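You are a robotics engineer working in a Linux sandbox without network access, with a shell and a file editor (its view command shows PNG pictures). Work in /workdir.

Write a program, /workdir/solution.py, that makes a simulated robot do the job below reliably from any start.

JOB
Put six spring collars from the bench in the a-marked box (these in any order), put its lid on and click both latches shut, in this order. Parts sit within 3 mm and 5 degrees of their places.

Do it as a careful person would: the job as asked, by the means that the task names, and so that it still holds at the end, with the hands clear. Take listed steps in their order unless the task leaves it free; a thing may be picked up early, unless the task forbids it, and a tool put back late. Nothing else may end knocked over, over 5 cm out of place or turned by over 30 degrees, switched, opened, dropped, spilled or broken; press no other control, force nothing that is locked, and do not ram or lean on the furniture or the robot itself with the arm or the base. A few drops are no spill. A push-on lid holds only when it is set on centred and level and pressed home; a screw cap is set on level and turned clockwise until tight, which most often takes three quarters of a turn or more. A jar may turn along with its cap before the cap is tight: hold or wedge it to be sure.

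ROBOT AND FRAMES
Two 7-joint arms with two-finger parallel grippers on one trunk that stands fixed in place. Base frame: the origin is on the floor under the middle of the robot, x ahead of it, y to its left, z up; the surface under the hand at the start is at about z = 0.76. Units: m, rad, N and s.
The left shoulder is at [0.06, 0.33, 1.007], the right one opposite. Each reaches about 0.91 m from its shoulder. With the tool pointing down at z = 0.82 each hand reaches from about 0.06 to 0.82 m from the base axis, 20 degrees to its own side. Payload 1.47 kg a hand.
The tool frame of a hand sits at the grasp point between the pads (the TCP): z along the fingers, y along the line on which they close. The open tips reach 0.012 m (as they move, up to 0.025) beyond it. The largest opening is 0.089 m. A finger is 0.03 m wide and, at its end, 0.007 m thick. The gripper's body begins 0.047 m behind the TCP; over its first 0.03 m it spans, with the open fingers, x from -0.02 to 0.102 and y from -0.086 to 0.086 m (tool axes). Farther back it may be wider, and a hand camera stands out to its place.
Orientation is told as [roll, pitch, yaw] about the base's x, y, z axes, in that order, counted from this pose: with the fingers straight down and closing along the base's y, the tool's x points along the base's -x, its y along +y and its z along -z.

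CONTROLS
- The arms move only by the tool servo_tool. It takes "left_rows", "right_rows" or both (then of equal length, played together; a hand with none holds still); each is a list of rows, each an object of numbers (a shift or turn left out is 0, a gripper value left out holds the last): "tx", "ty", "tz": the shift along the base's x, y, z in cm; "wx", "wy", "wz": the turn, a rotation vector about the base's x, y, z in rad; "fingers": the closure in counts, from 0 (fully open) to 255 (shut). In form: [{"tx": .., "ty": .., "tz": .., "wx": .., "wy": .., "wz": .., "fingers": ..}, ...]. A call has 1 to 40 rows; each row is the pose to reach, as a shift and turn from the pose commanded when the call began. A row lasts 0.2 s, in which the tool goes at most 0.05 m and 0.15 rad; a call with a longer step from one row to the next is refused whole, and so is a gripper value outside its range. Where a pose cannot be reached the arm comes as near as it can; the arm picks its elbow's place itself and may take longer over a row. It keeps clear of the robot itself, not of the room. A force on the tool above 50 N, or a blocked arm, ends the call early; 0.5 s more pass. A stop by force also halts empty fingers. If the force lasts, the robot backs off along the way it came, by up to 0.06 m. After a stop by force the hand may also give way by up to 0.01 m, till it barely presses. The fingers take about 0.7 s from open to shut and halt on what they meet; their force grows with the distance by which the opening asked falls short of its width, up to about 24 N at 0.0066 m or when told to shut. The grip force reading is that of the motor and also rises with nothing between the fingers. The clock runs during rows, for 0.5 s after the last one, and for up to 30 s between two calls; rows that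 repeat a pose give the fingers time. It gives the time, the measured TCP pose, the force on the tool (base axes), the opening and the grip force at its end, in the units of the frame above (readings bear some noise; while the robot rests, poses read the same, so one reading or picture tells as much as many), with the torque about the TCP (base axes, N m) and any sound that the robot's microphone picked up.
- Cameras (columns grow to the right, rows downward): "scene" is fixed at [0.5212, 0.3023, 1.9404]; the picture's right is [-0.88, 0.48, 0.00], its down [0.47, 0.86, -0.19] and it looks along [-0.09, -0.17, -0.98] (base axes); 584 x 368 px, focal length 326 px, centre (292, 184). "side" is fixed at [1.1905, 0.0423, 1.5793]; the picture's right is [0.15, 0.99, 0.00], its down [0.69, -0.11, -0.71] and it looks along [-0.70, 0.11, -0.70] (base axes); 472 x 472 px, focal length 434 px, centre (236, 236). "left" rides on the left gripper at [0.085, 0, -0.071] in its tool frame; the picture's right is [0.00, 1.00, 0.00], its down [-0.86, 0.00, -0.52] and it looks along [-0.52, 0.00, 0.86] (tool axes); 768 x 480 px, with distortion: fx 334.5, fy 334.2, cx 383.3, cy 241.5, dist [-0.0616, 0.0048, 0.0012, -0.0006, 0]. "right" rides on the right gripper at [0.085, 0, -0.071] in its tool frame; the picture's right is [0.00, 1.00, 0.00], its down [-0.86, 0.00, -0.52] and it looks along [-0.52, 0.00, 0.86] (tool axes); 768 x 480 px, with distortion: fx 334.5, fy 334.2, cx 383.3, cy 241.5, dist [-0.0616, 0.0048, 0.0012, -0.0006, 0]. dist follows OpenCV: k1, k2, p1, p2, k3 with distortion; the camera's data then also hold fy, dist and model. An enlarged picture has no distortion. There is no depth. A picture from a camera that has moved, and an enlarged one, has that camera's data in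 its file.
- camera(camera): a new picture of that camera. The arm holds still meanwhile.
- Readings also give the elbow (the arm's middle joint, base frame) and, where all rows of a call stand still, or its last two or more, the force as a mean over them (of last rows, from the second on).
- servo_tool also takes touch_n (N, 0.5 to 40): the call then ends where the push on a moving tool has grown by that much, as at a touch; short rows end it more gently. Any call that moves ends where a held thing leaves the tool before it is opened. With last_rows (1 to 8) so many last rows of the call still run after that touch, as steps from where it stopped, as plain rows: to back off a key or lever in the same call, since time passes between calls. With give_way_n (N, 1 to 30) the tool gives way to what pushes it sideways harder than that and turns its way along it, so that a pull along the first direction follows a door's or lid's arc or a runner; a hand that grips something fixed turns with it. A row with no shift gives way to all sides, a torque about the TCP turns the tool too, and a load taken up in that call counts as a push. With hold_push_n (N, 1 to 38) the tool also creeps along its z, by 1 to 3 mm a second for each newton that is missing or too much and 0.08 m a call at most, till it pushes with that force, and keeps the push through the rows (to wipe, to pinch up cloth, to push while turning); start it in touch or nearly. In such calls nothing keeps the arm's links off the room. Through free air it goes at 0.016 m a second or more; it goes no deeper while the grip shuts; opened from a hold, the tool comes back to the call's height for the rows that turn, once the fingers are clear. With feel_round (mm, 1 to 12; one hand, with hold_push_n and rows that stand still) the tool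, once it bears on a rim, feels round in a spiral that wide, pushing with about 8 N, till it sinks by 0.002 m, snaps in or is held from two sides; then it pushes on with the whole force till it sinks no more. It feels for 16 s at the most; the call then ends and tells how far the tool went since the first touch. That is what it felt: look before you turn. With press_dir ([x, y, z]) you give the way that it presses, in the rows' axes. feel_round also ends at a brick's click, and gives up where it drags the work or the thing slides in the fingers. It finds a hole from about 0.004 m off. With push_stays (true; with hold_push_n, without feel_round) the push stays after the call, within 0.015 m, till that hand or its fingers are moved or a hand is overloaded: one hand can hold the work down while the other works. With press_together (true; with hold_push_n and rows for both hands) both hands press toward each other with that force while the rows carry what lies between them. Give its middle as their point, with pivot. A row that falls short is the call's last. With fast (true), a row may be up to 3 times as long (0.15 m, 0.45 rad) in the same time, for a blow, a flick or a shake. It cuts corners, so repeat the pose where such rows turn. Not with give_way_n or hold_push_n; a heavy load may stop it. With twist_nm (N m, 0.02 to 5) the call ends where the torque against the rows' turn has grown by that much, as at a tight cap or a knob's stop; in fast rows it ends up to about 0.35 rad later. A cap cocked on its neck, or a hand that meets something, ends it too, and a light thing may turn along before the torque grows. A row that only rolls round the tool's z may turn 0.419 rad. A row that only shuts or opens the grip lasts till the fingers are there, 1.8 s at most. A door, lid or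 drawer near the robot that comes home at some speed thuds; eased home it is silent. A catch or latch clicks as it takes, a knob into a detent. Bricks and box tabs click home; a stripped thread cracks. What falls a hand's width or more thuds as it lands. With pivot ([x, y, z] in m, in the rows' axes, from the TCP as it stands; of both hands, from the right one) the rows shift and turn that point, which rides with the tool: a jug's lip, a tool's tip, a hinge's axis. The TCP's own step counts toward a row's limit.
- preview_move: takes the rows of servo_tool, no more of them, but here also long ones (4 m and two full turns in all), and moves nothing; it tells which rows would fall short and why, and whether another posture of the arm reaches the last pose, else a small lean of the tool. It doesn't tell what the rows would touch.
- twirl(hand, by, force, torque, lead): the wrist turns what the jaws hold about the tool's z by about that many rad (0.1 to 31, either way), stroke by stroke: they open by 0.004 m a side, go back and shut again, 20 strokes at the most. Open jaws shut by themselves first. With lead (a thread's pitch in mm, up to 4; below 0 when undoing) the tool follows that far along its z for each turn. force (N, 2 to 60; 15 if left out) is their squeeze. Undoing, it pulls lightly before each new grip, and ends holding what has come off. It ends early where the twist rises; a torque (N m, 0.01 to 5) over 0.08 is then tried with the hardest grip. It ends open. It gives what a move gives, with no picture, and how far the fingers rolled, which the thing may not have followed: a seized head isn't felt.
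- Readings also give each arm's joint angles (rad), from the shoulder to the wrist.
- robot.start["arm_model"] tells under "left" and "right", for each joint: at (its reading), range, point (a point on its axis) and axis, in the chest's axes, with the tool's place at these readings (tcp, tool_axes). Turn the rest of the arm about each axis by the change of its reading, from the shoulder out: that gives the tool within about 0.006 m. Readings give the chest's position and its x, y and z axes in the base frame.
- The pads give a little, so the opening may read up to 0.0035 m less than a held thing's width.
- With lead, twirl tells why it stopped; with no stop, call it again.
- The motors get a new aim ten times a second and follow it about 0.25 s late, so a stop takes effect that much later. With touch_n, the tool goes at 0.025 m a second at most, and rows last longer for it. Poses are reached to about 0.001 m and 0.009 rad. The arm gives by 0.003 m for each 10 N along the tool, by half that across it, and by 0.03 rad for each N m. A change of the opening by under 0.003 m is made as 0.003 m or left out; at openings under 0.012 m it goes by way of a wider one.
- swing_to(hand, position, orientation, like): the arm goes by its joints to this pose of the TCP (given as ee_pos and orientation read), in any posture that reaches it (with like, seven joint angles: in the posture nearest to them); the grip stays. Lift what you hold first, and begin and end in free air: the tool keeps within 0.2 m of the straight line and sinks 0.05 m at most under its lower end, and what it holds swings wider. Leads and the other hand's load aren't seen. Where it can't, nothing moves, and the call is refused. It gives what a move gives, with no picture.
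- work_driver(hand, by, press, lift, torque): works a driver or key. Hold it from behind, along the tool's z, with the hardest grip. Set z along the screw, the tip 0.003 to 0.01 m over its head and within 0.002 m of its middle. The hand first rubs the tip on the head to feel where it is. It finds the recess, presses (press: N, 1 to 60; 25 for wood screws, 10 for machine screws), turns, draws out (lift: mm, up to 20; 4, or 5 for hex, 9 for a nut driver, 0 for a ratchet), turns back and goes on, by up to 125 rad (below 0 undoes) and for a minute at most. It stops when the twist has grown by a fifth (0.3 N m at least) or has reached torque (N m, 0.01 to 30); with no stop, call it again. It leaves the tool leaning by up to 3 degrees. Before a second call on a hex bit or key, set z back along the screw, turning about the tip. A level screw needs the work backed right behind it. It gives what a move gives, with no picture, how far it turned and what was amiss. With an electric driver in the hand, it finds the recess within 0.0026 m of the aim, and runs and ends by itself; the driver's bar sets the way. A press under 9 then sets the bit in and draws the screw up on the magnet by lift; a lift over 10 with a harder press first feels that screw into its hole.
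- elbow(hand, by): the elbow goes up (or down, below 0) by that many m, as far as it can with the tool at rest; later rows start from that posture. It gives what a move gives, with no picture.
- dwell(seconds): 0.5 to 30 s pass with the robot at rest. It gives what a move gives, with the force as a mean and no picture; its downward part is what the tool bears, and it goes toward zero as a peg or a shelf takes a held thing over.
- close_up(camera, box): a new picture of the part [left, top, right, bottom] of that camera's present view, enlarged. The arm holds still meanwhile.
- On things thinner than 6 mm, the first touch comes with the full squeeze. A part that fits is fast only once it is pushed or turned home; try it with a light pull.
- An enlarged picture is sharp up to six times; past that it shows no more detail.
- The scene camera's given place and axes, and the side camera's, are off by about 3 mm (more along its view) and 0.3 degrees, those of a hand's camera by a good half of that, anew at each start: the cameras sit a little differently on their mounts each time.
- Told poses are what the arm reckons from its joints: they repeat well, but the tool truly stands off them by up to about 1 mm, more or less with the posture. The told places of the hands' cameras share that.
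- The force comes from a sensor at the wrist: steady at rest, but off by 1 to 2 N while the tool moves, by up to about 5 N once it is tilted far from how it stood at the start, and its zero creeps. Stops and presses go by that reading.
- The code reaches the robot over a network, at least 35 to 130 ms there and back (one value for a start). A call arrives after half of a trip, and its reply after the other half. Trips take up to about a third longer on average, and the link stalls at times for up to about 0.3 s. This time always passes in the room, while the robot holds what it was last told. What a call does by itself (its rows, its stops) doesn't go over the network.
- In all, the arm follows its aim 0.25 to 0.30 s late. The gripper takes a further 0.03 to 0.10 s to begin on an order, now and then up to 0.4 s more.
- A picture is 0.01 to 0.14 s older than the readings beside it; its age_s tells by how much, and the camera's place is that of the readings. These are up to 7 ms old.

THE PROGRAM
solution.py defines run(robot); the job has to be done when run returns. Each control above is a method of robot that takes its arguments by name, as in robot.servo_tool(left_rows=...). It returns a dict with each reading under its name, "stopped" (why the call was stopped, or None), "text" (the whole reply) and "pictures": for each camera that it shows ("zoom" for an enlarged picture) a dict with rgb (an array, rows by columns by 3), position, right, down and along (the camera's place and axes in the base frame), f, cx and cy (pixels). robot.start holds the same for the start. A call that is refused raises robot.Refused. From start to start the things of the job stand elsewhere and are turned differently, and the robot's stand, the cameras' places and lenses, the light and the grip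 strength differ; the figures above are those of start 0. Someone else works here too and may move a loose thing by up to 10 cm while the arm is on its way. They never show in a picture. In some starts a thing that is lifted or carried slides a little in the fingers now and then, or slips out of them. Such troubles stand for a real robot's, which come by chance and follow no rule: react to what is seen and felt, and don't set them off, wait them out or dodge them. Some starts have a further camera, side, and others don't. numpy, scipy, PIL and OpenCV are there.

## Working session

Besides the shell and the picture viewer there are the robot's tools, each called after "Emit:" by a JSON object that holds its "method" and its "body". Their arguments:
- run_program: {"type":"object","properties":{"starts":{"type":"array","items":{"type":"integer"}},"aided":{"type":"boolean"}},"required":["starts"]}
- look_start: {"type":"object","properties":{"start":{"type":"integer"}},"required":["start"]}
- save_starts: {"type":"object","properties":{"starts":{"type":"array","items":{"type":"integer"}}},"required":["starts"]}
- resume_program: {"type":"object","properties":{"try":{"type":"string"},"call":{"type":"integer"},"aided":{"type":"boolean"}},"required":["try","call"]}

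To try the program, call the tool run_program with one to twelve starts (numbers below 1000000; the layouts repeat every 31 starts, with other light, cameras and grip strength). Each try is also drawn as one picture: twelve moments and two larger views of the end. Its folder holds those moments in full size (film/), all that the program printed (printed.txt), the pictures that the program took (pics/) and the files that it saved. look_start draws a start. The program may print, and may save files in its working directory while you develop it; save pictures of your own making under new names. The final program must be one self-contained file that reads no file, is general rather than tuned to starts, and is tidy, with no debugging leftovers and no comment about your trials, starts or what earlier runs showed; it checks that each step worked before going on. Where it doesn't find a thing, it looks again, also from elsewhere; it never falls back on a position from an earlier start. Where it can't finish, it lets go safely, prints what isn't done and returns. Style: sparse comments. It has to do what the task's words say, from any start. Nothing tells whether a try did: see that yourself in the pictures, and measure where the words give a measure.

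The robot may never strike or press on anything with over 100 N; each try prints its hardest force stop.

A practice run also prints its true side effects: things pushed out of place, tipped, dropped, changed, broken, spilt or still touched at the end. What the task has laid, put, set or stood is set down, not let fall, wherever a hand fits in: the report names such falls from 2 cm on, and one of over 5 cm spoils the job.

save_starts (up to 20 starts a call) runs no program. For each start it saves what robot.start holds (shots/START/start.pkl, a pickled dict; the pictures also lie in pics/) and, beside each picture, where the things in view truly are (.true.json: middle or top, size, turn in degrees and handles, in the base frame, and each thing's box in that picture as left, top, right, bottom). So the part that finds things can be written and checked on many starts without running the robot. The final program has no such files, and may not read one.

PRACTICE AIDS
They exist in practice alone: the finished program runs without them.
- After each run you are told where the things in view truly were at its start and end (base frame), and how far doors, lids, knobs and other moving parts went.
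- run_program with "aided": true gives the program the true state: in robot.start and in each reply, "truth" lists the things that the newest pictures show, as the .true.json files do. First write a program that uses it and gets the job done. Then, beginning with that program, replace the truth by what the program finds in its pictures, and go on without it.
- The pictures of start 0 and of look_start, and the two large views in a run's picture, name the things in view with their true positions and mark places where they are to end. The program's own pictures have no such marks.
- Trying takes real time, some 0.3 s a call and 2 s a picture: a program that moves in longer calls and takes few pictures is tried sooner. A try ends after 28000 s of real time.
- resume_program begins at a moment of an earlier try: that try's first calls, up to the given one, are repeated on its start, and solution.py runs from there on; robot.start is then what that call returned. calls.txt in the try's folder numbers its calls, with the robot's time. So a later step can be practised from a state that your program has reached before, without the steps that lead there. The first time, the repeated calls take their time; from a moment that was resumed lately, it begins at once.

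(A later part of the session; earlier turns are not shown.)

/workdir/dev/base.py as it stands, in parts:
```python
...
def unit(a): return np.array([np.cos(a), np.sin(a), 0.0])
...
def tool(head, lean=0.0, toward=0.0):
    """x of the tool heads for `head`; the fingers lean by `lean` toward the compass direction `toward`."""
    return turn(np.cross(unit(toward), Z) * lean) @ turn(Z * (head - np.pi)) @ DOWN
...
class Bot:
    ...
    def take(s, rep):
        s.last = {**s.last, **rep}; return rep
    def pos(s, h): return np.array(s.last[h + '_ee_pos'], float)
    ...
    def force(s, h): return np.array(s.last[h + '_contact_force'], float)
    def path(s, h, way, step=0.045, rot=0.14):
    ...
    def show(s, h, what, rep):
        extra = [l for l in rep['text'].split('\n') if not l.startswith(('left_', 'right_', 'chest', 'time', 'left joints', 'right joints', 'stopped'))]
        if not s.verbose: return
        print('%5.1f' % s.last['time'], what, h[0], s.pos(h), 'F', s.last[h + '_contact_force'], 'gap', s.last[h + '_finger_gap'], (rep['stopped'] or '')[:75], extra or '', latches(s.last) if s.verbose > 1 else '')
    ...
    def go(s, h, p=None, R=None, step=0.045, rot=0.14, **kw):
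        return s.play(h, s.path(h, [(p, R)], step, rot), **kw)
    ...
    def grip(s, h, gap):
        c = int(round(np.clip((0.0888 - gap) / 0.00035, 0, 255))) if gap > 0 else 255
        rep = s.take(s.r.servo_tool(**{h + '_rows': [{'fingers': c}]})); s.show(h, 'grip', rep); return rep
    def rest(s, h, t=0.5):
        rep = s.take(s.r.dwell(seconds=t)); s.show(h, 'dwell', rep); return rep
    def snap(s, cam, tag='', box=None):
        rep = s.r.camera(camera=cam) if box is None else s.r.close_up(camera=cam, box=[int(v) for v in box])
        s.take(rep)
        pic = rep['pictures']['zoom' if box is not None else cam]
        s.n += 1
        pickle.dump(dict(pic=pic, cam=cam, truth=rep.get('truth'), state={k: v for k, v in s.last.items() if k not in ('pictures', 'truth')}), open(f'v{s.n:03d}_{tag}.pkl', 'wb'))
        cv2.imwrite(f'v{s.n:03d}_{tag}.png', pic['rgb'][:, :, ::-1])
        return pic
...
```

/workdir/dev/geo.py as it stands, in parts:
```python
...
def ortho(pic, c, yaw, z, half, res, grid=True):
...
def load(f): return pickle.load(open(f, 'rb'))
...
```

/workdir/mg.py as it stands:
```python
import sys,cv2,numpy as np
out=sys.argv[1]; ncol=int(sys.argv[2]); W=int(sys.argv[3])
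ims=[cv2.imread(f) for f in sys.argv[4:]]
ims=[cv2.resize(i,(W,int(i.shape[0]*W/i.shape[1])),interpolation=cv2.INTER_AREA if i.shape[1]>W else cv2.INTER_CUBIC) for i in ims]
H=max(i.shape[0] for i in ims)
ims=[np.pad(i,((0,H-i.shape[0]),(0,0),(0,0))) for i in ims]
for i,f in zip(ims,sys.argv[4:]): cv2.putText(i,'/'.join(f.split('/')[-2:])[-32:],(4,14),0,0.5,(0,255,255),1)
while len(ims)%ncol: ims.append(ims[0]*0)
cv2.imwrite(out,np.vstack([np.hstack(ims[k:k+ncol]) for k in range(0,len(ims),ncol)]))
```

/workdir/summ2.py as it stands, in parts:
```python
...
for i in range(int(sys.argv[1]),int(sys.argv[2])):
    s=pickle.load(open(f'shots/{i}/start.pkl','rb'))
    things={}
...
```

Emit:
{"method": "resume_program", "body": {"try": "007_start8", "call": 71, "aided": true}}

```text
start 8: the program ran to its end; ended at 123 s after 25 calls; force stops 0; side effects: none; picture: runs/008_start8/film.png
truly, at the start (base frame, m): spring collar middle [0.394, -0.006, 0.771], turned 8.0 degrees; A-marked box top [0.518, 0.28, 0.763], turned 89.0 degrees; spring collar middle [0.481, -0.245, 0.771], turned -12.0 degrees; spring collar middle [0.41, -0.114, 0.771], turned 0.0 degrees; spring collar middle [0.565, -0.041, 0.771], turned -3.0 degrees; spring collar middle [0.702, -0.054, 0.771], turned -99.0 degrees; spring collar middle [0.65, -0.248, 0.771], turned -24.0 degrees; A-marked box middle [0.518, 0.28, 0.848], turned 89.0 degrees; A-marked box lid middle [0.474, 0.563, 0.768], turned 6.0 degrees; collar grip middle [0.39, -0.128, 0.775], turned to -0.0 degrees (shut 0.0, open 40.0); A-marked box front latch middle [0.515, 0.139, 0.911], turned to 165.0 degrees (shut 0.0, open 165.0); collar grip middle [0.377, -0.023, 0.775], turned to -0.0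 degrees (shut 0.0, open 40.0); grey latch tongue middle [0.515, 0.129, 0.904], turned to 0.0 degrees (shut 0.0, open 20.0); collar grip middle [0.459, -0.255, 0.775], turned to -0.0 degrees (shut 0.0, open 40.0); collar grip middle [0.545, -0.054, 0.775], turned to -0.0 degrees (shut 0.0, open 40.0); A-marked box rear latch middle [0.52, 0.42, 0.911], turned to 165.0 degrees (shut 0.0, open 165.0)
truly, at the end (base frame, m): spring collar middle [0.481, -0.245, 0.771], turned -12.0 degrees; spring collar middle [0.41, -0.114, 0.771], turned 0.0 degrees; spring collar middle [0.565, -0.041, 0.771], turned -3.0 degrees; spring collar middle [0.702, -0.054, 0.771], turned -99.0 degrees; spring collar middle [0.65, -0.248, 0.771], turned -24.0 degrees; A-marked box middle [0.521, 0.289, 0.848], turned 90.0 degrees; A-marked box lid middle [0.522, 0.29, 0.933], turned 89.0 degrees; grey strap end middle [0.522, 0.33, 0.937], turned to 0.0 degrees (shut 0.0, open 33.0); A-marked box lid handle middle [0.522, 0.29, 0.937], slid to -0.0 (shut 0.0, open 0.022); grey latch tongue middle [0.52, 0.152, 0.944], turned to -0.0 degrees (shut 0.0, open 20.0); A-marked box front latch middle [0.52, 0.147, 0.933], turned to 15.4 degrees (shut 0.0, open 165.0); grey strap end middle [0.521, 0.249, 0.937], turned to 0.0 degrees (shut 0.0, open 33.0); A-marked box rear latch middle [0.523, 0.43, 0.911], turned to 165.0 degrees (shut 0.0, open 165.0); grey latch tongue middle [0.523, 0.44, 0.904], turned to 0.0 degrees (shut 0.0, open 20.0); collar grip middle [0.545, -0.054, 0.775], turned to -0.0 degrees (shut 0.0, open 40.0); collar grip middle [0.377, -0.023, 0.775], turned to -0.0 degrees (shut 0.0, open 40.0)
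truly, parts that move: collar grip turns from 0 (shut) to 40 (open) degrees: -0 at the start, -0 to -0 on the way, -0 at the end; A-marked box front latch turns from 0 (shut) to 165 (open) degrees: 165 at the start, 7.6 to 165 on the way, 15.4 at the end; collar grip turns from 0 (shut) to 40 (open) degrees: -0 at the start, -0 to -0 on the way, -0 at the end; grey latch tongue turns from 0 (shut) to 20 (open) degrees: 0 at the start, 0 to 0 on the way, 0 at the end; collar grip turns from 0 (shut) to 40 (open) degrees: -0 at the start, -0 to -0 on the way, -0 at the end; collar grip turns from 0 (shut) to 40 (open) degrees: -0 at the start, -0 to -0 on the way, -0 at the end; A-marked box rear latch turns from 0 (shut) to 165 (open) degrees: 165 at the start, 165 to 165 on the way, 165 at the end; A-marked box lid handle slides from 0 (shut) to 22 (open) mm: -0 at the start, -0 to -0 on the way, -0 at the end
ox [0.518, 0.287, 0.848] 88.0/0 lid [0.519, 0.288, 0.933] 88.0/0
110.7 by r [0.5164 0.1102 0.939 ] F [-2.4, -8.3, 1.1] gap 0.0   fl=11.6 lt=4.3 rl=165.0 lt=0.0 box [0.518, 0.287, 0.848] 88.0/0 lid [0.52, 0.288, 0.933] 88.0/0
111.5 by r [0.5168 0.1104 0.9391] F [-1.7, -8.4, 0.9] gap 0.0   fl=11.5 lt=4.3 rl=165.0 lt=0.0 box [0.519, 0.287, 0.848] 89.0/0 lid [0.52, 0.288, 0.933] 88.0/0
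112.4 by r [0.5172 0.111  0.939 ] F [-1.7, -10.7, 2.2] gap 0.0   fl=10.9 lt=5.0 rl=165.0 lt=0.0 box [0.519, 0.287, 0.848] 89.0/0 lid [0.52, 0.288, 0.933] 88.0/0
113.2 by r [0.5178 0.1113 0.9392] F [-2.2, -12.3, 2.4] gap 0.0   fl=10.5 lt=5.4 rl=165.0 lt=0.0 box [0.519, 0.288, 0.848] 89.0/0 lid [0.521, 0.289, 0.933] 89.0/0
114.1 by r [0.5183 0.1118 0.9393] F [-2.8, -13.8, 2.7] gap 0.0   fl=10.0 lt=5.9 rl=165.0 lt=0.0 box [0.52, 0.288, 0.848] 89.0/0 lid [0.521, 0.289, 0.933] 89.0/0
115.0 by r [0.5188 0.1121 0.9394] F [-2.7, -15.4, 2.7] gap 0.0   fl=9.7 lt=6.2 rl=165.0 lt=0.0 box [0.52, 0.288, 0.848] 89.0/0 lid [0.521, 0.289, 0.933] 89.0/0
115.8 by r [0.5194 0.1126 0.9395] F [-3.8, -18.1, 3.5] gap 0.0   fl=9.0 lt=6.8 rl=165.0 lt=0.0 box [0.52, 0.288, 0.849] 89.0/0 lid [0.521, 0.289, 0.934] 89.0/0
116.7 by r [0.5198 0.113  0.9397] F [-2.8, -18.8, 3.7] gap 0.0   fl=8.8 lt=6.9 rl=165.0 lt=0.0 box [0.52, 0.289, 0.849] 89.0/0 lid [0.522, 0.29, 0.934] 89.0/0
117.5 by r [0.5205 0.1133 0.9401] F [-3.6, -20.1, 3.9] gap 0.0   fl=8.3 lt=7.2 rl=165.0 lt=0.0 box [0.521, 0.289, 0.849] 89.0/0 lid [0.522, 0.29, 0.934] 89.0/0
118.4 by r [0.5211 0.114  0.9401] F [-4.4, -22.3, 5.0] gap 0.0   fl=7.8 lt=7.6 rl=165.0 lt=0.0 box [0.521, 0.289, 0.849] 89.0/0 lid [0.522, 0.29, 0.934] 89.0/0
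119.2 by r [0.5218 0.1143 0.9401] F [-3.6, -22.9, 5.1] gap 0.0   fl=7.6 lt=7.7 rl=165.0 lt=0.0 box [0.521, 0.289, 0.849] 90.0/0 lid [0.523, 0.291, 0.934] 89.0/0
120.3 by r [0.514  0.1    0.9386] F [0.0, 0.1, 0.1] gap 0.0   fl=14.6 lt=0.1 rl=165.0 lt=0.0 box [0.522, 0.289, 0.848] 90.0/0 lid [0.523, 0.29, 0.933] 89.0/0
fl=14.6 lt=0.1 rl=165.0 lt=0.0 box [0.522, 0.289, 0.848] 90.0/0 lid [0.523, 0.29, 0.933] 89.0/0
121.7 by l [0.5179 0.3267 1.0414] F [0.1, -0.3, -0.6] gap 0.0   fl=15.4 lt=-0.0 rl=165.0 lt=0.0 box [0.521, 0.289, 0.848] 90.0/0 lid [0.522, 0.29, 0.933] 89.0/0
122.9 go r [0.5136 0.0898 1.0417] F [0.5, 0.6, 0.1] gap 0.0   lt=-0.0 fl=15.4 rl=165.0 lt=0.0 box [0.521, 0.289, 0.848] 90.0/0 lid [0.522, 0.29, 0.933] 89.0/0
lt=-0.0 fl=15.4 rl=165.0 lt=0.0 box [0.521, 0.289, 0.848] 90.0/0 lid [0.522, 0.29, 0.933] 89.0/0
```

```bash
cd /workdir; D=$(ls -d runs/* | tail -1); echo $D; head -12 $D/printed.txt | cut -c1-240; cd $D;  python3 ../../mg.py /tmp/m1.png 3 600 v0*.png
```

```text
runs/008_start8
 98.4 grip l [0.5176 0.2806 1.0524] F [0.0, -0.3, -0.3] gap 0.0   fl=13.5 lt=0.3 rl=165.0 lt=0.0 box [0.517, 0.287, 0.848] 89.0/0 lid [0.517, 0.288, 0.933] 89.0/0
 99.7 go l [0.5175 0.327  0.9744] F [0.1, -0.3, 0.0] gap 0.0   fl=13.5 lt=0.3 rl=165.0 lt=0.0 box [0.517, 0.287, 0.848] 89.0/0 lid [0.517, 0.288, 0.933] 89.0/0
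102.0 by l [0.518  0.3266 0.9622] F [-0.2, -0.1, 0.3] gap 0.0 stopped in row 9 (left hand): the force on the tool changed by as much as w  fl=13.8 lt=0.0 rl=165.0 lt=0.0 box [0.517, 0.287, 0.848] 89.0/0 lid [0.517, 0.288, 0.933] 89.0/0
104.3 push l [0.5193 0.3262 0.9619] F [-12.8, -0.8, 30.3] gap 0.0   fl=14.6 lt=0.2 rl=165.0 lt=0.0 box [0.517, 0.287, 0.849] 89.0/0 lid [0.518, 0.287, 0.934] 88.0/0
106.3 go r [0.5143 0.1082 0.9389] F [0.3, 0.0, 0.2] gap 0.0   fl=14.4 lt=0.4 rl=165.0 lt=0.0 box [0.517, 0.287, 0.848] 88.0/0 lid [0.518, 0.287, 0.933] 88.0/0
108.1 by r [0.5151 0.109  0.9388] F [-0.9, -2.8, 0.4] gap 0.0   fl=13.9 lt=1.1 rl=165.0 lt=0.0 box [0.517, 0.287, 0.848] 88.0/0 lid [0.519, 0.288, 0.933] 88.0/0
109.0 by r [0.5154 0.1093 0.9388] F [-1.3, -4.4, 0.0] gap 0.0   fl=13.4 lt=1.7 rl=165.0 lt=0.0 box [0.518, 0.287, 0.848] 88.0/0 lid [0.519, 0.288, 0.933] 88.0/0
109.8 by r [0.5155 0.1095 0.9388] F [-0.5, -5.2, 0.5] gap 0.0   fl=13.3 lt=2.0 rl=165.0 lt=0.0 box [0.518, 0.287, 0.848] 88.0/0 lid [0.519, 0.288, 0.933] 88.0/0
110.7 by r [0.5164 0.1102 0.939 ] F [-2.4, -8.3, 1.1] gap 0.0   fl=11.6 lt=4.3 rl=165.0 lt=0.0 box [0.518, 0.287, 0.848] 88.0/0 lid [0.52, 0.288, 0.933] 88.0/0
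111.5 by r [0.5168 0.1104 0.9391] F [-1.7, -8.4, 0.9] gap 0.0   fl=11.5 lt=4.3 rl=165.0 lt=0.0 box [0.519, 0.287, 0.848] 89.0/0 lid [0.52, 0.288, 0.933] 88.0/0
112.4 by r [0.5172 0.111  0.939 ] F [-1.7, -10.7, 2.2] gap 0.0   fl=10.9 lt=5.0 rl=165.0 lt=0.0 box [0.519, 0.287, 0.848] 89.0/0 lid [0.52, 0.288, 0.933] 88.0/0
113.2 by r [0.5178 0.1113 0.9392] F [-2.2, -12.3, 2.4] gap 0.0   fl=10.5 lt=5.4 rl=165.0 lt=0.0 box [0.519, 0.288, 0.848] 89.0/0 lid [0.521, 0.289, 0.933] 89.0/0
```

View /tmp/m1.png

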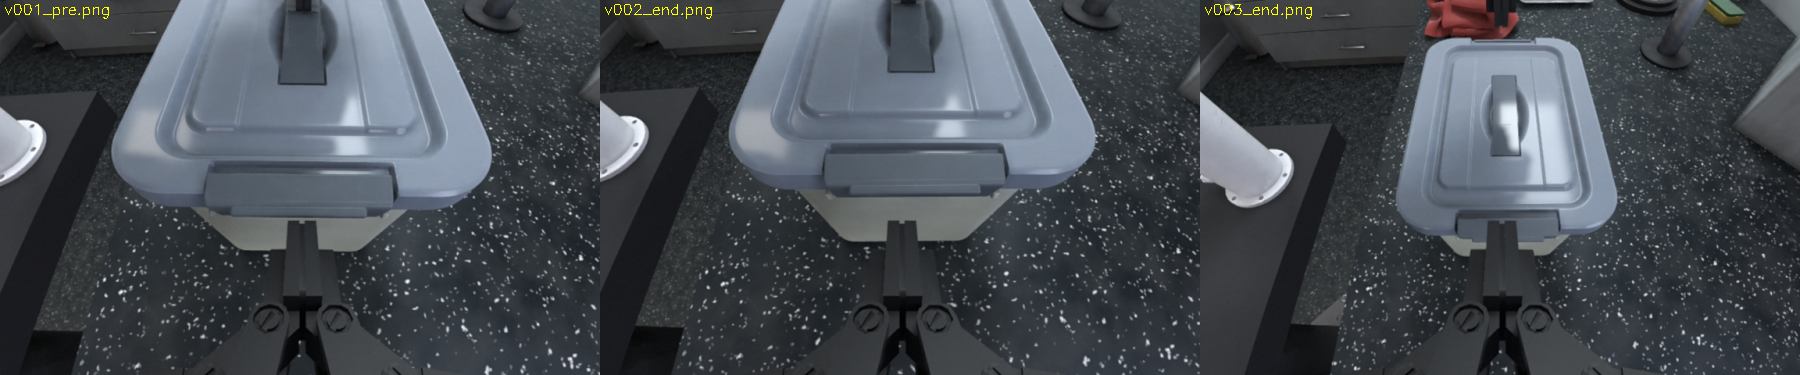

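```bash
cd /workdir; cat > dev/ex7.py <<'E'
def run(robot):
    b = Bot(robot); L = 'left'; Rr = 'right'; b.verbose = 1
    by = np.radians(89); B = np.array([0.517, 0.288, 0]); n = -unit(by)
    b.by(Rr, n * 0.1 + Z * 0.05)
    R = tool(0.0 + by - np.pi / 2)
    b.go(L, B + 0.12 * n + Z * 1.0, R)
    b.grip(L, 0.06)
    for s in (0.09, 0.1, 0.104, 0.108, 0.112, 0.12):
        p = B + (s + 0.0335) * n + Z * 0.968
        b.verbose = 0
        b.go(L, p, R); b.go(L, p, R)
        b.by(L, [0, 0, -0.03], step=0.001, touch_n=1.5)
        print('PROBE', s, round((b.pos(L) - B) @ n - 0.0335, 4), round(b.pos(L)[2] - 0.0212, 4), b.force(L))
        b.go(L, p, R)
    b.verbose = 2
    b.grip(L, 0.044)
    p = B + 0.13 * n + Z * 0.972
    b.go(L, p, R); b.go(L, p, R)
    b.by(L, [0, 0, -0.03], step=0.001, touch_n=2)
    b.take(robot.servo_tool(left_rows=[{}] * 5, hold_push_n=10)); b.show(L, 'push', b.last)
    b.snap(L, 'pre')
    b.grip(L, 0.0); print(b.last['left_grip_force'])
    b.snap(L, 'pinch')
    b.rest(L, 1)
E
cat dev/base.py dev/ex7.py > solution.py
```

```text
(no output)
```

Emit:
{"method": "resume_program", "body": {"try": "007_start8", "call": 71, "aided": true}}

```text
start 8: the program ran to its end; ended at 154 s after 36 calls; force stops 0; side effects: box lid is still touched; box latch is still touched; picture: runs/009_start8/film.png
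truly, at the start (base frame, m): spring collar middle [0.394, -0.006, 0.771], turned 8.0 degrees; A-marked box top [0.518, 0.28, 0.763], turned 89.0 degrees; spring collar middle [0.481, -0.245, 0.771], turned -12.0 degrees; spring collar middle [0.41, -0.114, 0.771], turned 0.0 degrees; spring collar middle [0.565, -0.041, 0.771], turned -3.0 degrees; spring collar middle [0.702, -0.054, 0.771], turned -99.0 degrees; spring collar middle [0.65, -0.248, 0.771], turned -24.0 degrees; A-marked box middle [0.518, 0.28, 0.848], turned 89.0 degrees; A-marked box lid middle [0.474, 0.563, 0.768], turned 6.0 degrees; collar grip middle [0.39, -0.128, 0.775], turned to -0.0 degrees (shut 0.0, open 40.0); A-marked box front latch middle [0.515, 0.139, 0.911], turned to 165.0 degrees (shut 0.0, open 165.0); collar grip middle [0.377, -0.023, 0.775], turned to -0.0 degrees (shut 0.0, open 40.0); grey latch tongue middle [0.515, 0.129, 0.904], turned to 0.0 degrees (shut 0.0, open 20.0); collar grip middle [0.459, -0.255, 0.775], turned to -0.0 degrees (shut 0.0, open 40.0); collar grip middle [0.545, -0.054, 0.775], turned to -0.0 degrees (shut 0.0, open 40.0); A-marked box rear latch middle [0.52, 0.42, 0.911], turned to 165.0 degrees (shut 0.0, open 165.0)
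truly, at the end (base frame, m): spring collar middle [0.394, -0.006, 0.771], turned 8.0 degrees; spring collar middle [0.481, -0.245, 0.771], turned -12.0 degrees; spring collar middle [0.41, -0.114, 0.771], turned 0.0 degrees; spring collar middle [0.565, -0.041, 0.771], turned -3.0 degrees; spring collar middle [0.702, -0.054, 0.771], turned -99.0 degrees; spring collar middle [0.65, -0.248, 0.771], turned -24.0 degrees; A-marked box middle [0.517, 0.289, 0.848], turned 89.0 degrees; A-marked box lid middle [0.517, 0.288, 0.933], turned 89.0 degrees; grey latch tongue middle [0.514, 0.158, 0.943], turned to -0.0 degrees (shut 0.0, open 20.0); A-marked box front latch middle [0.514, 0.15, 0.933], turned to -0.0 degrees (shut 0.0, open 165.0); grey strap end middle [0.516, 0.247, 0.937], turned to 0.0 degrees (shut 0.0, open 33.0); A-marked box lid handle middle [0.517, 0.288, 0.937], slid to -0.0 (shut 0.0, open 0.022); grey strap end middle [0.518, 0.328, 0.937], turned to 0.0 degrees (shut 0.0, open 33.0); collar grip middle [0.545, -0.054, 0.775], turned to -0.0 degrees (shut 0.0, open 40.0); collar grip middle [0.377, -0.023, 0.775], turned to -0.0 degrees (shut 0.0, open 40.0); collar grip middle [0.39, -0.128, 0.775], turned to -0.0 degrees (shut 0.0, open 40.0)
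truly, parts that move: collar grip turns from 0 (shut) to 40 (open) degrees: -0 at the start, -0 to -0 on the way, -0 at the end; A-marked box front latch turns from 0 (shut) to 165 (open) degrees: 165 at the start, -0 to 165 on the way, -0 at the end; collar grip turns from 0 (shut) to 40 (open) degrees: -0 at the start, -0 to -0 on the way, -0 at the end; grey latch tongue turns from 0 (shut) to 20 (open) degrees: 0 at the start, 0 to 0.3 on the way, -0 at the end; collar grip turns from 0 (shut) to 40 (open) degrees: -0 at the start, -0 to -0 on the way, -0 at the end; collar grip turns from 0 (shut) to 40 (open) degrees: -0 at the start, -0 to -0 on the way, -0 at the end; A-marked box rear latch turns from 0 (shut) to 165 (open) degrees: 165 at the start, 165 to 165 on the way, 165 at the end; grey latch tongue turns from 0 (shut) to 20 (open) degrees: 0.3 at the start, 0.3 to 0.3 on the way, 0.3 at the end
 98.6 by r [ 0.512  -0.0159  0.9884] F [-0.1, 0.5, 0.0] gap 0.0   
101.7 go l [0.5154 0.1677 1.    ] F [0.1, 0.0, -0.3] gap 0.032   
102.7 grip l [0.5152 0.1677 0.9999] F [0.0, 0.0, -0.2] gap 0.06   
PROBE 0.09 0.09 0.9377 [-0.1  0.1  0.2]
PROBE 0.1 0.1 0.937 [ 0.  -0.6  0.3]
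PROBE 0.104 0.1038 0.9349 [-0.1 -0.2  0. ]
PROBE 0.108 0.108 0.9348 [ 0.1 -0.1  0.1]
PROBE 0.112 0.112 0.9348 [0.  0.1 0.3]
PROBE 0.12 0.1198 0.9413 [ 0.2 -0.1  0.6]
137.9 grip l [0.5142 0.1351 0.968 ] F [0.0, 0.0, -0.3] gap 0.044   lt=0.0 fl=13.7 box [0.517, 0.287, 0.848] 89.0/0 lid [0.517, 0.288, 0.933] 89.0/0
139.5 go l [0.5148 0.1569 0.9717] F [0.1, -0.1, -0.3] gap 0.044   lt=0.0 fl=13.7 box [0.517, 0.287, 0.848] 89.0/0 lid [0.517, 0.288, 0.933] 89.0/0
141.1 go l [0.5146 0.1589 0.9717] F [0.2, -0.1, -0.5] gap 0.044   lt=0.0 fl=13.7 box [0.517, 0.287, 0.848] 89.0/0 lid [0.517, 0.288, 0.933] 89.0/0
144.8 by l [0.5151 0.1585 0.9587] F [0.1, -0.1, 0.3] gap 0.044 stopped in row 15 (left hand): the force on the tool changed by as much as   lt=-0.0 fl=13.8 box [0.517, 0.287, 0.848] 89.0/0 lid [0.517, 0.288, 0.933] 89.0/0
146.5 push l [0.5157 0.1588 0.9579] F [-1.8, 1.3, 9.1] gap 0.0448   lt=0.2 fl=14.0 box [0.517, 0.287, 0.848] 89.0/0 lid [0.518, 0.288, 0.933] 89.0/0
152.3 grip l [0.5163 0.1576 0.9608] F [-1.9, -0.3, 13.6] gap 0.0269  ['heard: click'] lt=-0.0 fl=-0.0 box [0.517, 0.289, 0.848] 89.0/0 lid [0.517, 0.288, 0.933] 89.0/0
28.4
154.0 dwell l [0.5163 0.1576 0.9608] F [-1.9, -0.4, 13.6] gap 0.0269   lt=-0.0 fl=-0.0 box [0.517, 0.289, 0.848] 89.0/0 lid [0.517, 0.288, 0.933] 89.0/0
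```

```bash
cd /workdir; D=$(ls -d runs/* | tail -1); echo $D; head -12 $D/printed.txt | cut -c1-240; tail -2 $D/calls.txt; cd $D;  python3 ../../mg.py /tmp/m1.png 2 768 v0*.png
```

```text
runs/009_start8
 98.6 by r [ 0.512  -0.0159  0.9884] F [-0.1, 0.5, 0.0] gap 0.0   
101.7 go l [0.5154 0.1677 1.    ] F [0.1, 0.0, -0.3] gap 0.032   
102.7 grip l [0.5152 0.1677 0.9999] F [0.0, 0.0, -0.2] gap 0.06   
PROBE 0.09 0.09 0.9377 [-0.1  0.1  0.2]
PROBE 0.1 0.1 0.937 [ 0.  -0.6  0.3]
PROBE 0.104 0.1038 0.9349 [-0.1 -0.2  0. ]
PROBE 0.108 0.108 0.9348 [ 0.1 -0.1  0.1]
PROBE 0.112 0.112 0.9348 [0.  0.1 0.3]
PROBE 0.12 0.1198 0.9413 [ 0.2 -0.1  0.6]
137.9 grip l [0.5142 0.1351 0.968 ] F [0.0, 0.0, -0.3] gap 0.044   lt=0.0 fl=13.7 box [0.517, 0.287, 0.848] 89.0/0 lid [0.517, 0.288, 0.933] 89.0/0
139.5 go l [0.5148 0.1569 0.9717] F [0.1, -0.1, -0.3] gap 0.044   lt=0.0 fl=13.7 box [0.517, 0.287, 0.848] 89.0/0 lid [0.517, 0.288, 0.933] 89.0/0
141.1 go l [0.5146 0.1589 0.9717] F [0.2, -0.1, -0.5] gap 0.044   lt=0.0 fl=13.7 box [0.517, 0.287, 0.848] 89.0/0 lid [0.517, 0.288, 0.933] 89.0/0
106 152.4 s camera
107 154.0 s dwell
```

View /tmp/m1.png

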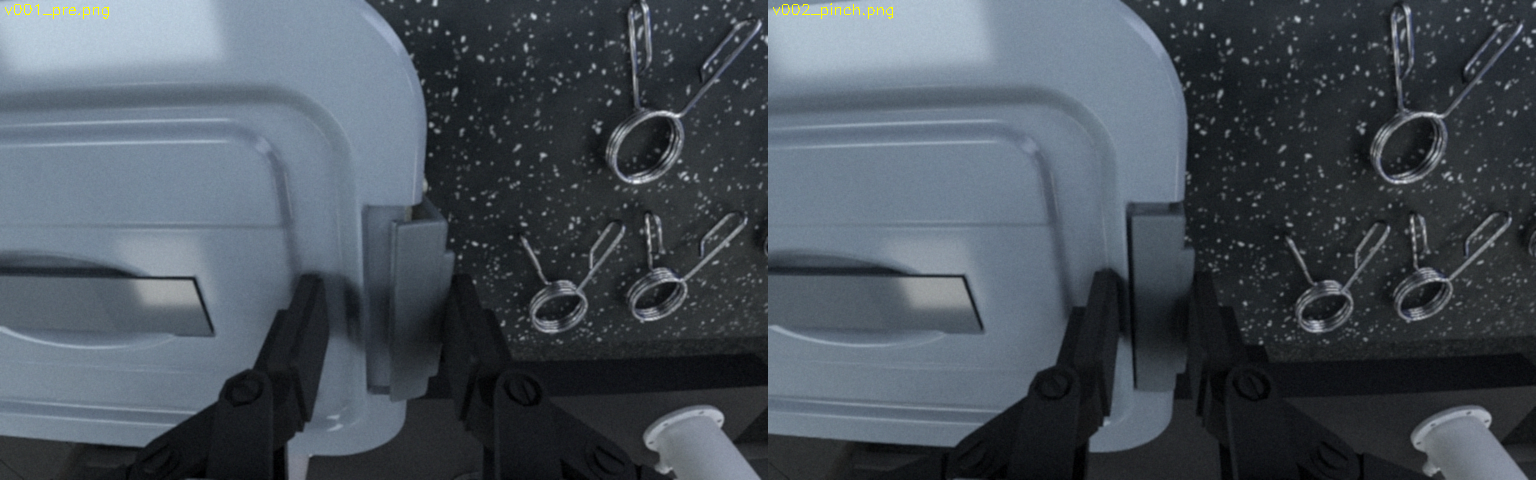

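```bash
cd /workdir; cat > dev/top.py <<'E'
import sys; sys.path.insert(0,'dev')
from geo import *
ims=[]
for i in map(int,sys.argv[2:]):
    s=load(f'shots/{i}/start.pkl'); p=s['pictures']['scene']
    im=ortho(p,[0.7,0.1],-np.pi/2,.76,(.85,.55),.0036,False)
    for x in np.arange(.2,1.25,.1):
        r=int((1.25-x)/.0036); cv2.line(im,(0,r),(im.shape[1],r),(0,120,0) if abs(x*10%5)>.1 else (0,255,255),1)
    for y in np.arange(-.7,.95,.1):
        c=int((.95-y)/.0036); cv2.line(im,(c,0),(c,im.shape[0]),(0,120,0) if abs(round(y*10)%5)>.1 else (0,255,255),1)
    cv2.putText(im,str(i),(5,25),0,0.9,(0,255,255),2); ims.append(im)
n=int(sys.argv[1])
cv2.imwrite('/tmp/m1.png',np.vstack([np.hstack(ims[k:k+n]) for k in range(0,len(ims),n)]))
E
python3 dev/top.py 4 12 13 14 15 16 17 18 19 20 21 22 23 24 25 26 27 28 29 30 1
```

```text
(no output)
```

View /tmp/m1.png

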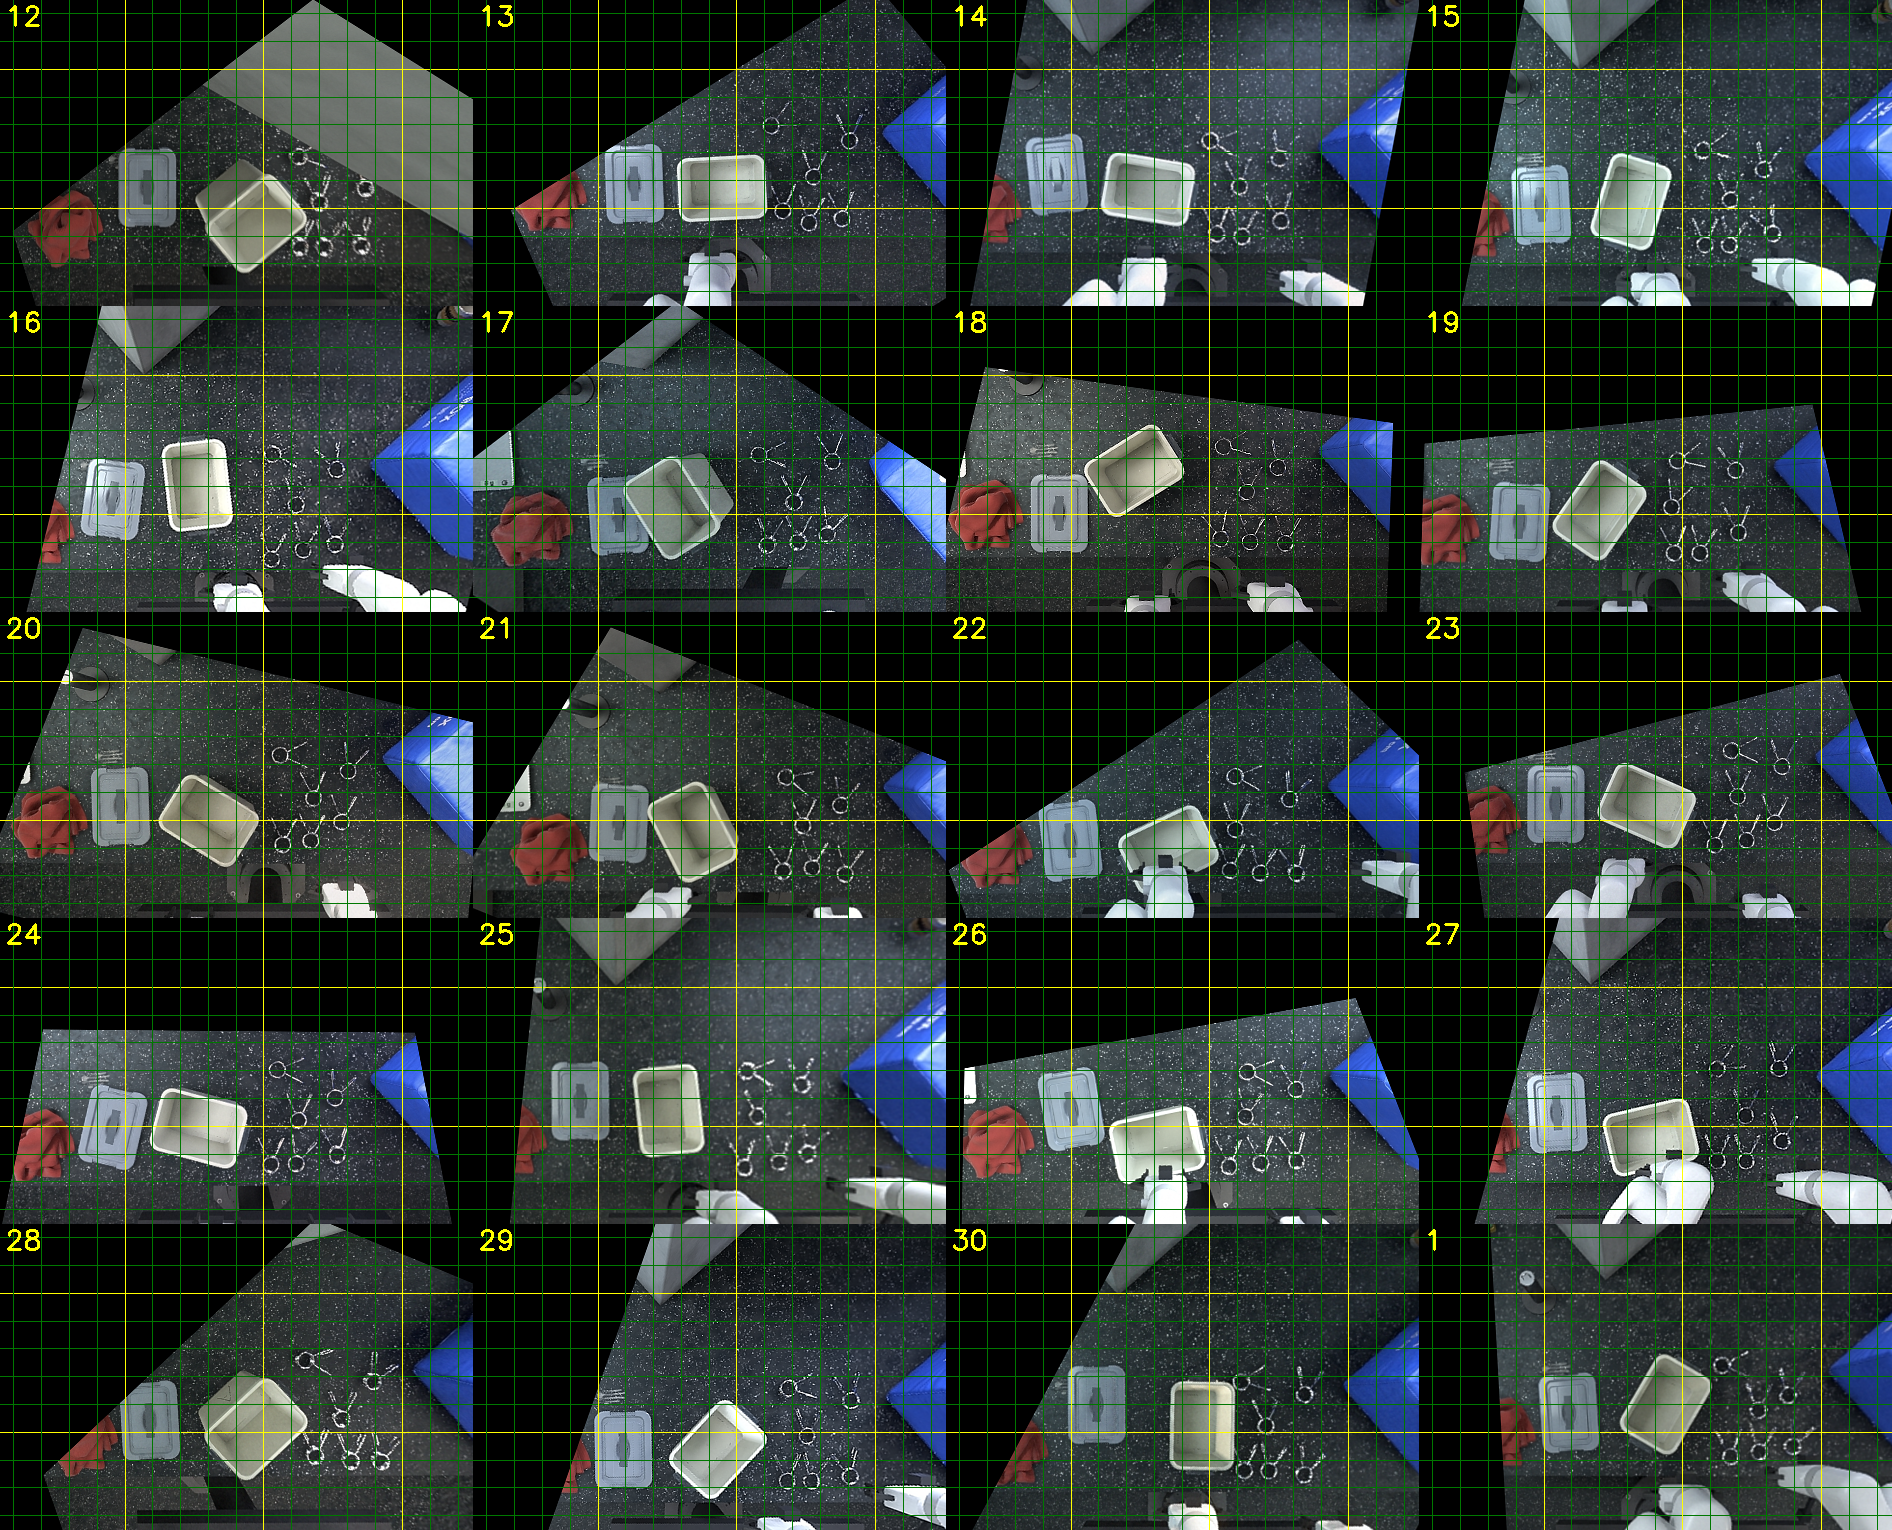

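```bash
cd /workdir; mkdir -p src; cat > src/a_head.py <<'E'
"""Packs six spring collars into the box, puts its lid on and clicks both latches shut."""
import itertools
from collections import namedtuple

import cv2
import numpy as np
from scipy import ndimage
from scipy.spatial import cKDTree
from scipy.spatial.transform import Rotation

BENCH = 0.76
RIM = 0.937
LID_HEIGHT = 0.016
LID_SEAT = 0.925
HINGE_OUT, HINGE_Z = 0.138, 0.922
RING, RING_TOP = 0.027, 0.782
COUNT = 6

UP = np.array([0.0, 0.0, 1.0])
deg = np.radians

Thing = namedtuple('Thing', 'at yaw score')
Pose = namedtuple('Pose', 'p R')


def wrap(angle, period=2 * np.pi):
    return (angle + period / 2) % period - period / 2


def unit(angle):
    return np.array([np.cos(angle), np.sin(angle), 0.0])


def bearing(v):
    return np.arctan2(v[1], v[0])


def flat(v):
    return np.array([v[0], v[1], 0.0])


def turn(rotvec):
    return Rotation.from_rotvec(rotvec).as_matrix()


def to_world(thing, local):
    return thing.at + np.asarray(local, float) @ turn(UP * thing.yaw).T


def to_local(thing, points):
    return (np.asarray(points, float) - thing.at) @ turn(UP * thing.yaw)


def apart(a, b):
    return np.linalg.norm(a.at - b.at)


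E
cat > src/b_vision.py <<'E'
# ---------------------------------------------------------------- pictures

def project(pic, points):
    d = np.asarray(points, float) - pic['position']
    depth = d @ pic['along']
    x, y = (d @ pic[k] / np.maximum(depth, 1e-3) for k in ('right', 'down'))
    r2 = x * x + y * y
    if pic.get('dist') is not None:
        k1, k2, p1, p2, k3 = pic['dist']
        gain = 1 + r2 * (k1 + r2 * (k2 + r2 * k3))
        x, y = (x * gain + 2 * p1 * x * y + p2 * (r2 + 2 * x * x),
                y * gain + 2 * p2 * x * y + p1 * (r2 + 2 * y * y))
    uv = np.stack([pic['f'] * x + pic['cx'], pic.get('fy', pic['f']) * y + pic['cy']], -1) - 0.5
    return np.where(((depth > 1e-3) & (r2 < 4))[..., None], uv, -1e4)


def bilinear(image, uv):
    uv = np.asarray(uv)
    values = ndimage.map_coordinates(image, [uv[..., 1].ravel(), uv[..., 0].ravel()], order=1, cval=np.nan)
    return values.reshape(uv.shape[:-1])


def grey(pic):
    """Brightness, with NaN where the camera sees its own fingers."""
    if 'grey' not in pic:
        image = pic['rgb'].astype(np.float32).mean(2)
        hidden = np.zeros(image.shape, np.uint8)
        for part in pic.get('fingers', ()):
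            uv = project(pic, part)
            uv = uv[uv[:, 0] > -1e4]
            if len(uv) > 2:
                cv2.fillConvexPoly(hidden, cv2.convexHull(np.round(uv).astype(np.int32)), 1)
        image[hidden > 0] = np.nan
        pic['grey'] = image
    return pic['grey']


class TopView:
    """A picture resampled on a level plane: columns run along x, rows along y."""

    def __init__(self, pic, centre, half, z, res):
        self.pic, self.z, self.res = pic, z, res
        self.corner = np.asarray(centre[:2], float) - half
        xs, ys = (self.corner[k] + res * np.arange(int(2 * half[k] / res)) for k in (0, 1))
        self.points = np.stack(np.broadcast_arrays(xs[None, :], ys[:, None], z), -1)
        self.uv = project(pic, self.points).astype(np.float32)
        shrink = res * pic['f'] / np.linalg.norm(np.append(centre[:2], z) - pic['position'])
        source = cv2.GaussianBlur(grey(pic), (0, 0), 0.4 * shrink) if shrink > 1.5 else grey(pic)
        self.image = self.resample(source)
        self.seen = np.isfinite(self.image)

    def resample(self, image):
        return cv2.remap(image, self.uv, None, cv2.INTER_LINEAR, borderValue=np.nan)

    def cell(self, points):
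        eye = self.pic['position']
        scale = (eye[2] - self.z) / (eye[2] - points[..., 2:])
        return (eye[:2] + (points[..., :2] - eye[:2]) * scale - self.corner) / self.res


def peaks(score, size, most, least):
    rows, cols = np.nonzero((score == ndimage.maximum_filter(score, size)) & (score > least))
    order = np.argsort(-score[rows, cols])[:most]
    return list(zip(rows[order], cols[order]))


# ---------------------------------------------------------------- collars

def circle(radius, z, n=48):
    a = np.linspace(0, 2 * np.pi, n, endpoint=False)
    return np.stack([radius * np.cos(a), radius * np.sin(a), np.full(n, z)], 1)


def handle_wires(shift=0.0):
    wires = []
    for side, stem_z, loop_z in ((-1, 0.780, 0.763), (1, 0.763, 0.780)):
        root, tip = np.array([0.025, side * 0.011]), np.array([0.094, side * 0.044])
        across = shift * np.array([-side * 0.43, 0.9])
        wires.append([[*(root + (tip - root) * k + across), z]
                      for z, start, n in ((stem_z, 0.15, 18), (loop_z, 0.58, 8))
                      for k in np.linspace(start, 0.95, n)])
    return np.array(wires)


COIL = np.stack([circle(RING, z) for z in (0.764, 0.769, 0.775, 0.780)])
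HANDLES = handle_wires()


def wire_evidence(view):
    """How strongly each cell stands out from the bench round it, 0 to 1."""
    image = np.where(view.seen, view.image, np.median(view.image[view.seen]))
    step = 0.003 / view.res
    small = cv2.resize(image, None, fx=1 / step, fy=1 / step, interpolation=cv2.INTER_NEAREST)
    ground = cv2.medianBlur(small.astype(np.uint8), 17).astype(np.float32)
    ground = cv2.resize(ground, image.shape[::-1], interpolation=cv2.INTER_LINEAR)
    rise = (image - ground) / (12 + 0.45 * ground)
    return np.where(view.seen, np.clip(np.maximum(rise, -rise - 0.3), 0, 1), np.nan).astype(np.float32)


def seen_mean(values, least=0.4):
    seen = np.isfinite(values)
    return np.where(seen, values, 0).sum(-1) / np.maximum(seen.sum(-1), least * values.shape[-1])


def coil_score(view, evidence, centres):
    def level(points):
        return bilinear(evidence, view.cell(centres[:, None, None, :] + points))
    coil = level(COIL).mean(1)
    inside = level(np.stack([circle(RING - 0.0055, z) for z in (0.762, 0.781)])).min(1)
    outside = level(np.stack([circle(RING + 0.0055, z) for z in (0.762, 0.781)])).min(1)
    return seen_mean(coil - 0.5 * (inside + outside), 0.7)


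def handle_score(view, evidence, centre, yaws):
    spin = Rotation.from_rotvec(np.outer(yaws, UP)).as_matrix()

    def level(shift):
        return bilinear(evidence, view.cell(centre + np.einsum('aij,hkj->ahki', spin, handle_wires(shift))))
    wire = np.maximum(level(-0.001), level(0.001))
    each = seen_mean(wire - np.minimum(level(-0.006), level(0.006)), 0.6)
    return 0.5 * (each.mean(1) + each.min(1))


def find_collars(pic, centre, half, res=0.001):
    """Collars lying on the bench; `at` is the middle of the coil and `yaw` points between the handles."""
    view = TopView(pic, centre, np.asarray(half), 0.772, res)
    if view.seen.mean() < 0.02:
        return []
    evidence = wire_evidence(view)
    n = int(0.042 / res)
    r = res * np.hypot(*np.mgrid[-n:n + 1, -n:n + 1])
    ring, beside = abs(r - RING) < 0.0035, (r < 0.019) | ((r > 0.035) & (r < 0.041))
    kernel = (ring / ring.sum() - beside / beside.sum()).astype(np.float32)
    rough = cv2.filter2D(np.nan_to_num(evidence), -1, kernel, borderType=cv2.BORDER_CONSTANT)
    grid = np.array([(x, y, 0.0) for x in range(-3, 4) for y in range(-3, 4)])
    found = []
    for row, col in peaks(rough, int(0.03 / res), 16, 0.12):
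        at = flat(view.points[row, col])
        for step in (0.0012, 0.0003):
            scores = coil_score(view, evidence, at + grid * step)
            at, coil = at + grid[scores.argmax()] * step, scores.max()
        yaws = deg(np.arange(0, 360, 1.5))
        scores = ndimage.gaussian_filter1d(handle_score(view, evidence, at, yaws), 0.8, mode='wrap')
        found.append(Thing(at, wrap(yaws[scores.argmax()]), (coil, scores.max())))
    return found


E
cat > dev/tv.py <<'E'
import pickle, json, glob, sys, os, time
sys.path.insert(0,'dev')
def code(*parts):
    g={}
    exec(compile(''.join(open(f).read() for f in parts),'src','exec'),g); return g
def truth(i):
    T={}
    for f in glob.glob(f'shots/{i}/pics/*.true.json'):
        for t in json.load(open(f))['things']:
            if 'centre' in t: T[(t['name'],tuple(t['centre']))]=t
    return list(T.values())
import numpy as np
def ring_of(t):
    a=np.radians(t['yaw']); c,s=np.cos(a),np.sin(a)
    return np.array([t['centre'][0]-0.0345*c+0.006*s, t['centre'][1]-0.0345*s-0.006*c,0]),a
E
cat > dev/t_col.py <<'E'
from tv import *
globals().update(code('src/a_head.py','src/b_vision.py'))
for cam in sys.argv[1:]:
    good=[];bad=[];miss=0;err=[];t0=time.time()
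    for i in range(40):
        s=pickle.load(open(f'shots/{i}/start.pkl','rb'))
        T=[ring_of(t) for t in truth(i) if t['name']=='spring collar']
        F=find_collars(s['pictures'][cam],[.6,-.1],[.35,.42])
        hit=set()
        for f in F:
            d=[np.linalg.norm(f.at-t[0]) for t in T]; k=int(np.argmin(d))
            if d[k]<0.02 and k not in hit:
                hit.add(k); good.append(f.score); e=turn(UP*T[k][1]).T@(f.at-T[k][0]); err.append([e[0]*1e3,e[1]*1e3,np.degrees(wrap(f.yaw-T[k][1]))])
            else: bad.append((*f.score,i,*f.at[:2]))
        miss+=6-len(hit)
    good=np.array(good);bad=np.array(bad);err=np.array(err)
    np.set_printoptions(precision=2,suppress=True)
    print(cam,'miss',miss,'t',(time.time()-t0)/40)
    print(' good pct',np.percentile(good,[0,2,5,10,50],axis=0).T)
    print(' bad',bad[np.argsort(-bad[:,:2].min(1))[:6]])
    ok=abs(err[:,2])<15
    print(' err',err[ok].mean(0),err[ok].std(0),'yaw wrong',(~ok).sum(), good[~ok])
E
python3 dev/t_col.py right scene
```

```text
right miss 1 t 0.2565973162651062
 good pct [[0.33 0.38 0.42 0.49 0.69]
 [0.27 0.36 0.45 0.57 0.83]]
 bad [[ 0.48  0.51  1.    0.49 -0.28]
 [ 0.44  0.45 21.    0.4  -0.28]
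 [ 0.43  0.41 30.    0.45 -0.35]
 [ 0.41  0.42 38.    0.55 -0.1 ]
 [ 0.41  0.41 21.    0.36 -0.32]
 [ 0.4   0.45 13.    0.49 -0.22]]
 err [ 1.5  -2.12 -0.15] [2.73 2.23 0.99] yaw wrong 0 []
scene miss 1 t 0.2527227342128754
 good pct [[0.56 0.61 0.65 0.68 0.79]
 [0.19 0.51 0.57 0.64 0.8 ]]
 bad [[ 0.49  0.48 14.    0.46 -0.17]
 [ 0.46  0.44 14.    0.47 -0.02]
 [ 0.46  0.44 39.    0.42 -0.02]
 [ 0.49  0.44 31.    0.45 -0.19]
 [ 0.45  0.44 15.    0.42 -0.17]
 [ 0.5   0.43 15.    0.43 -0.08]]
 err [ 1.03 -3.05 -0.05] [5.02 4.78 0.84] yaw wrong 4 [[0.74 0.54]
 [0.58 0.19]
 [0.61 0.34]
 [0.78 0.57]]
```

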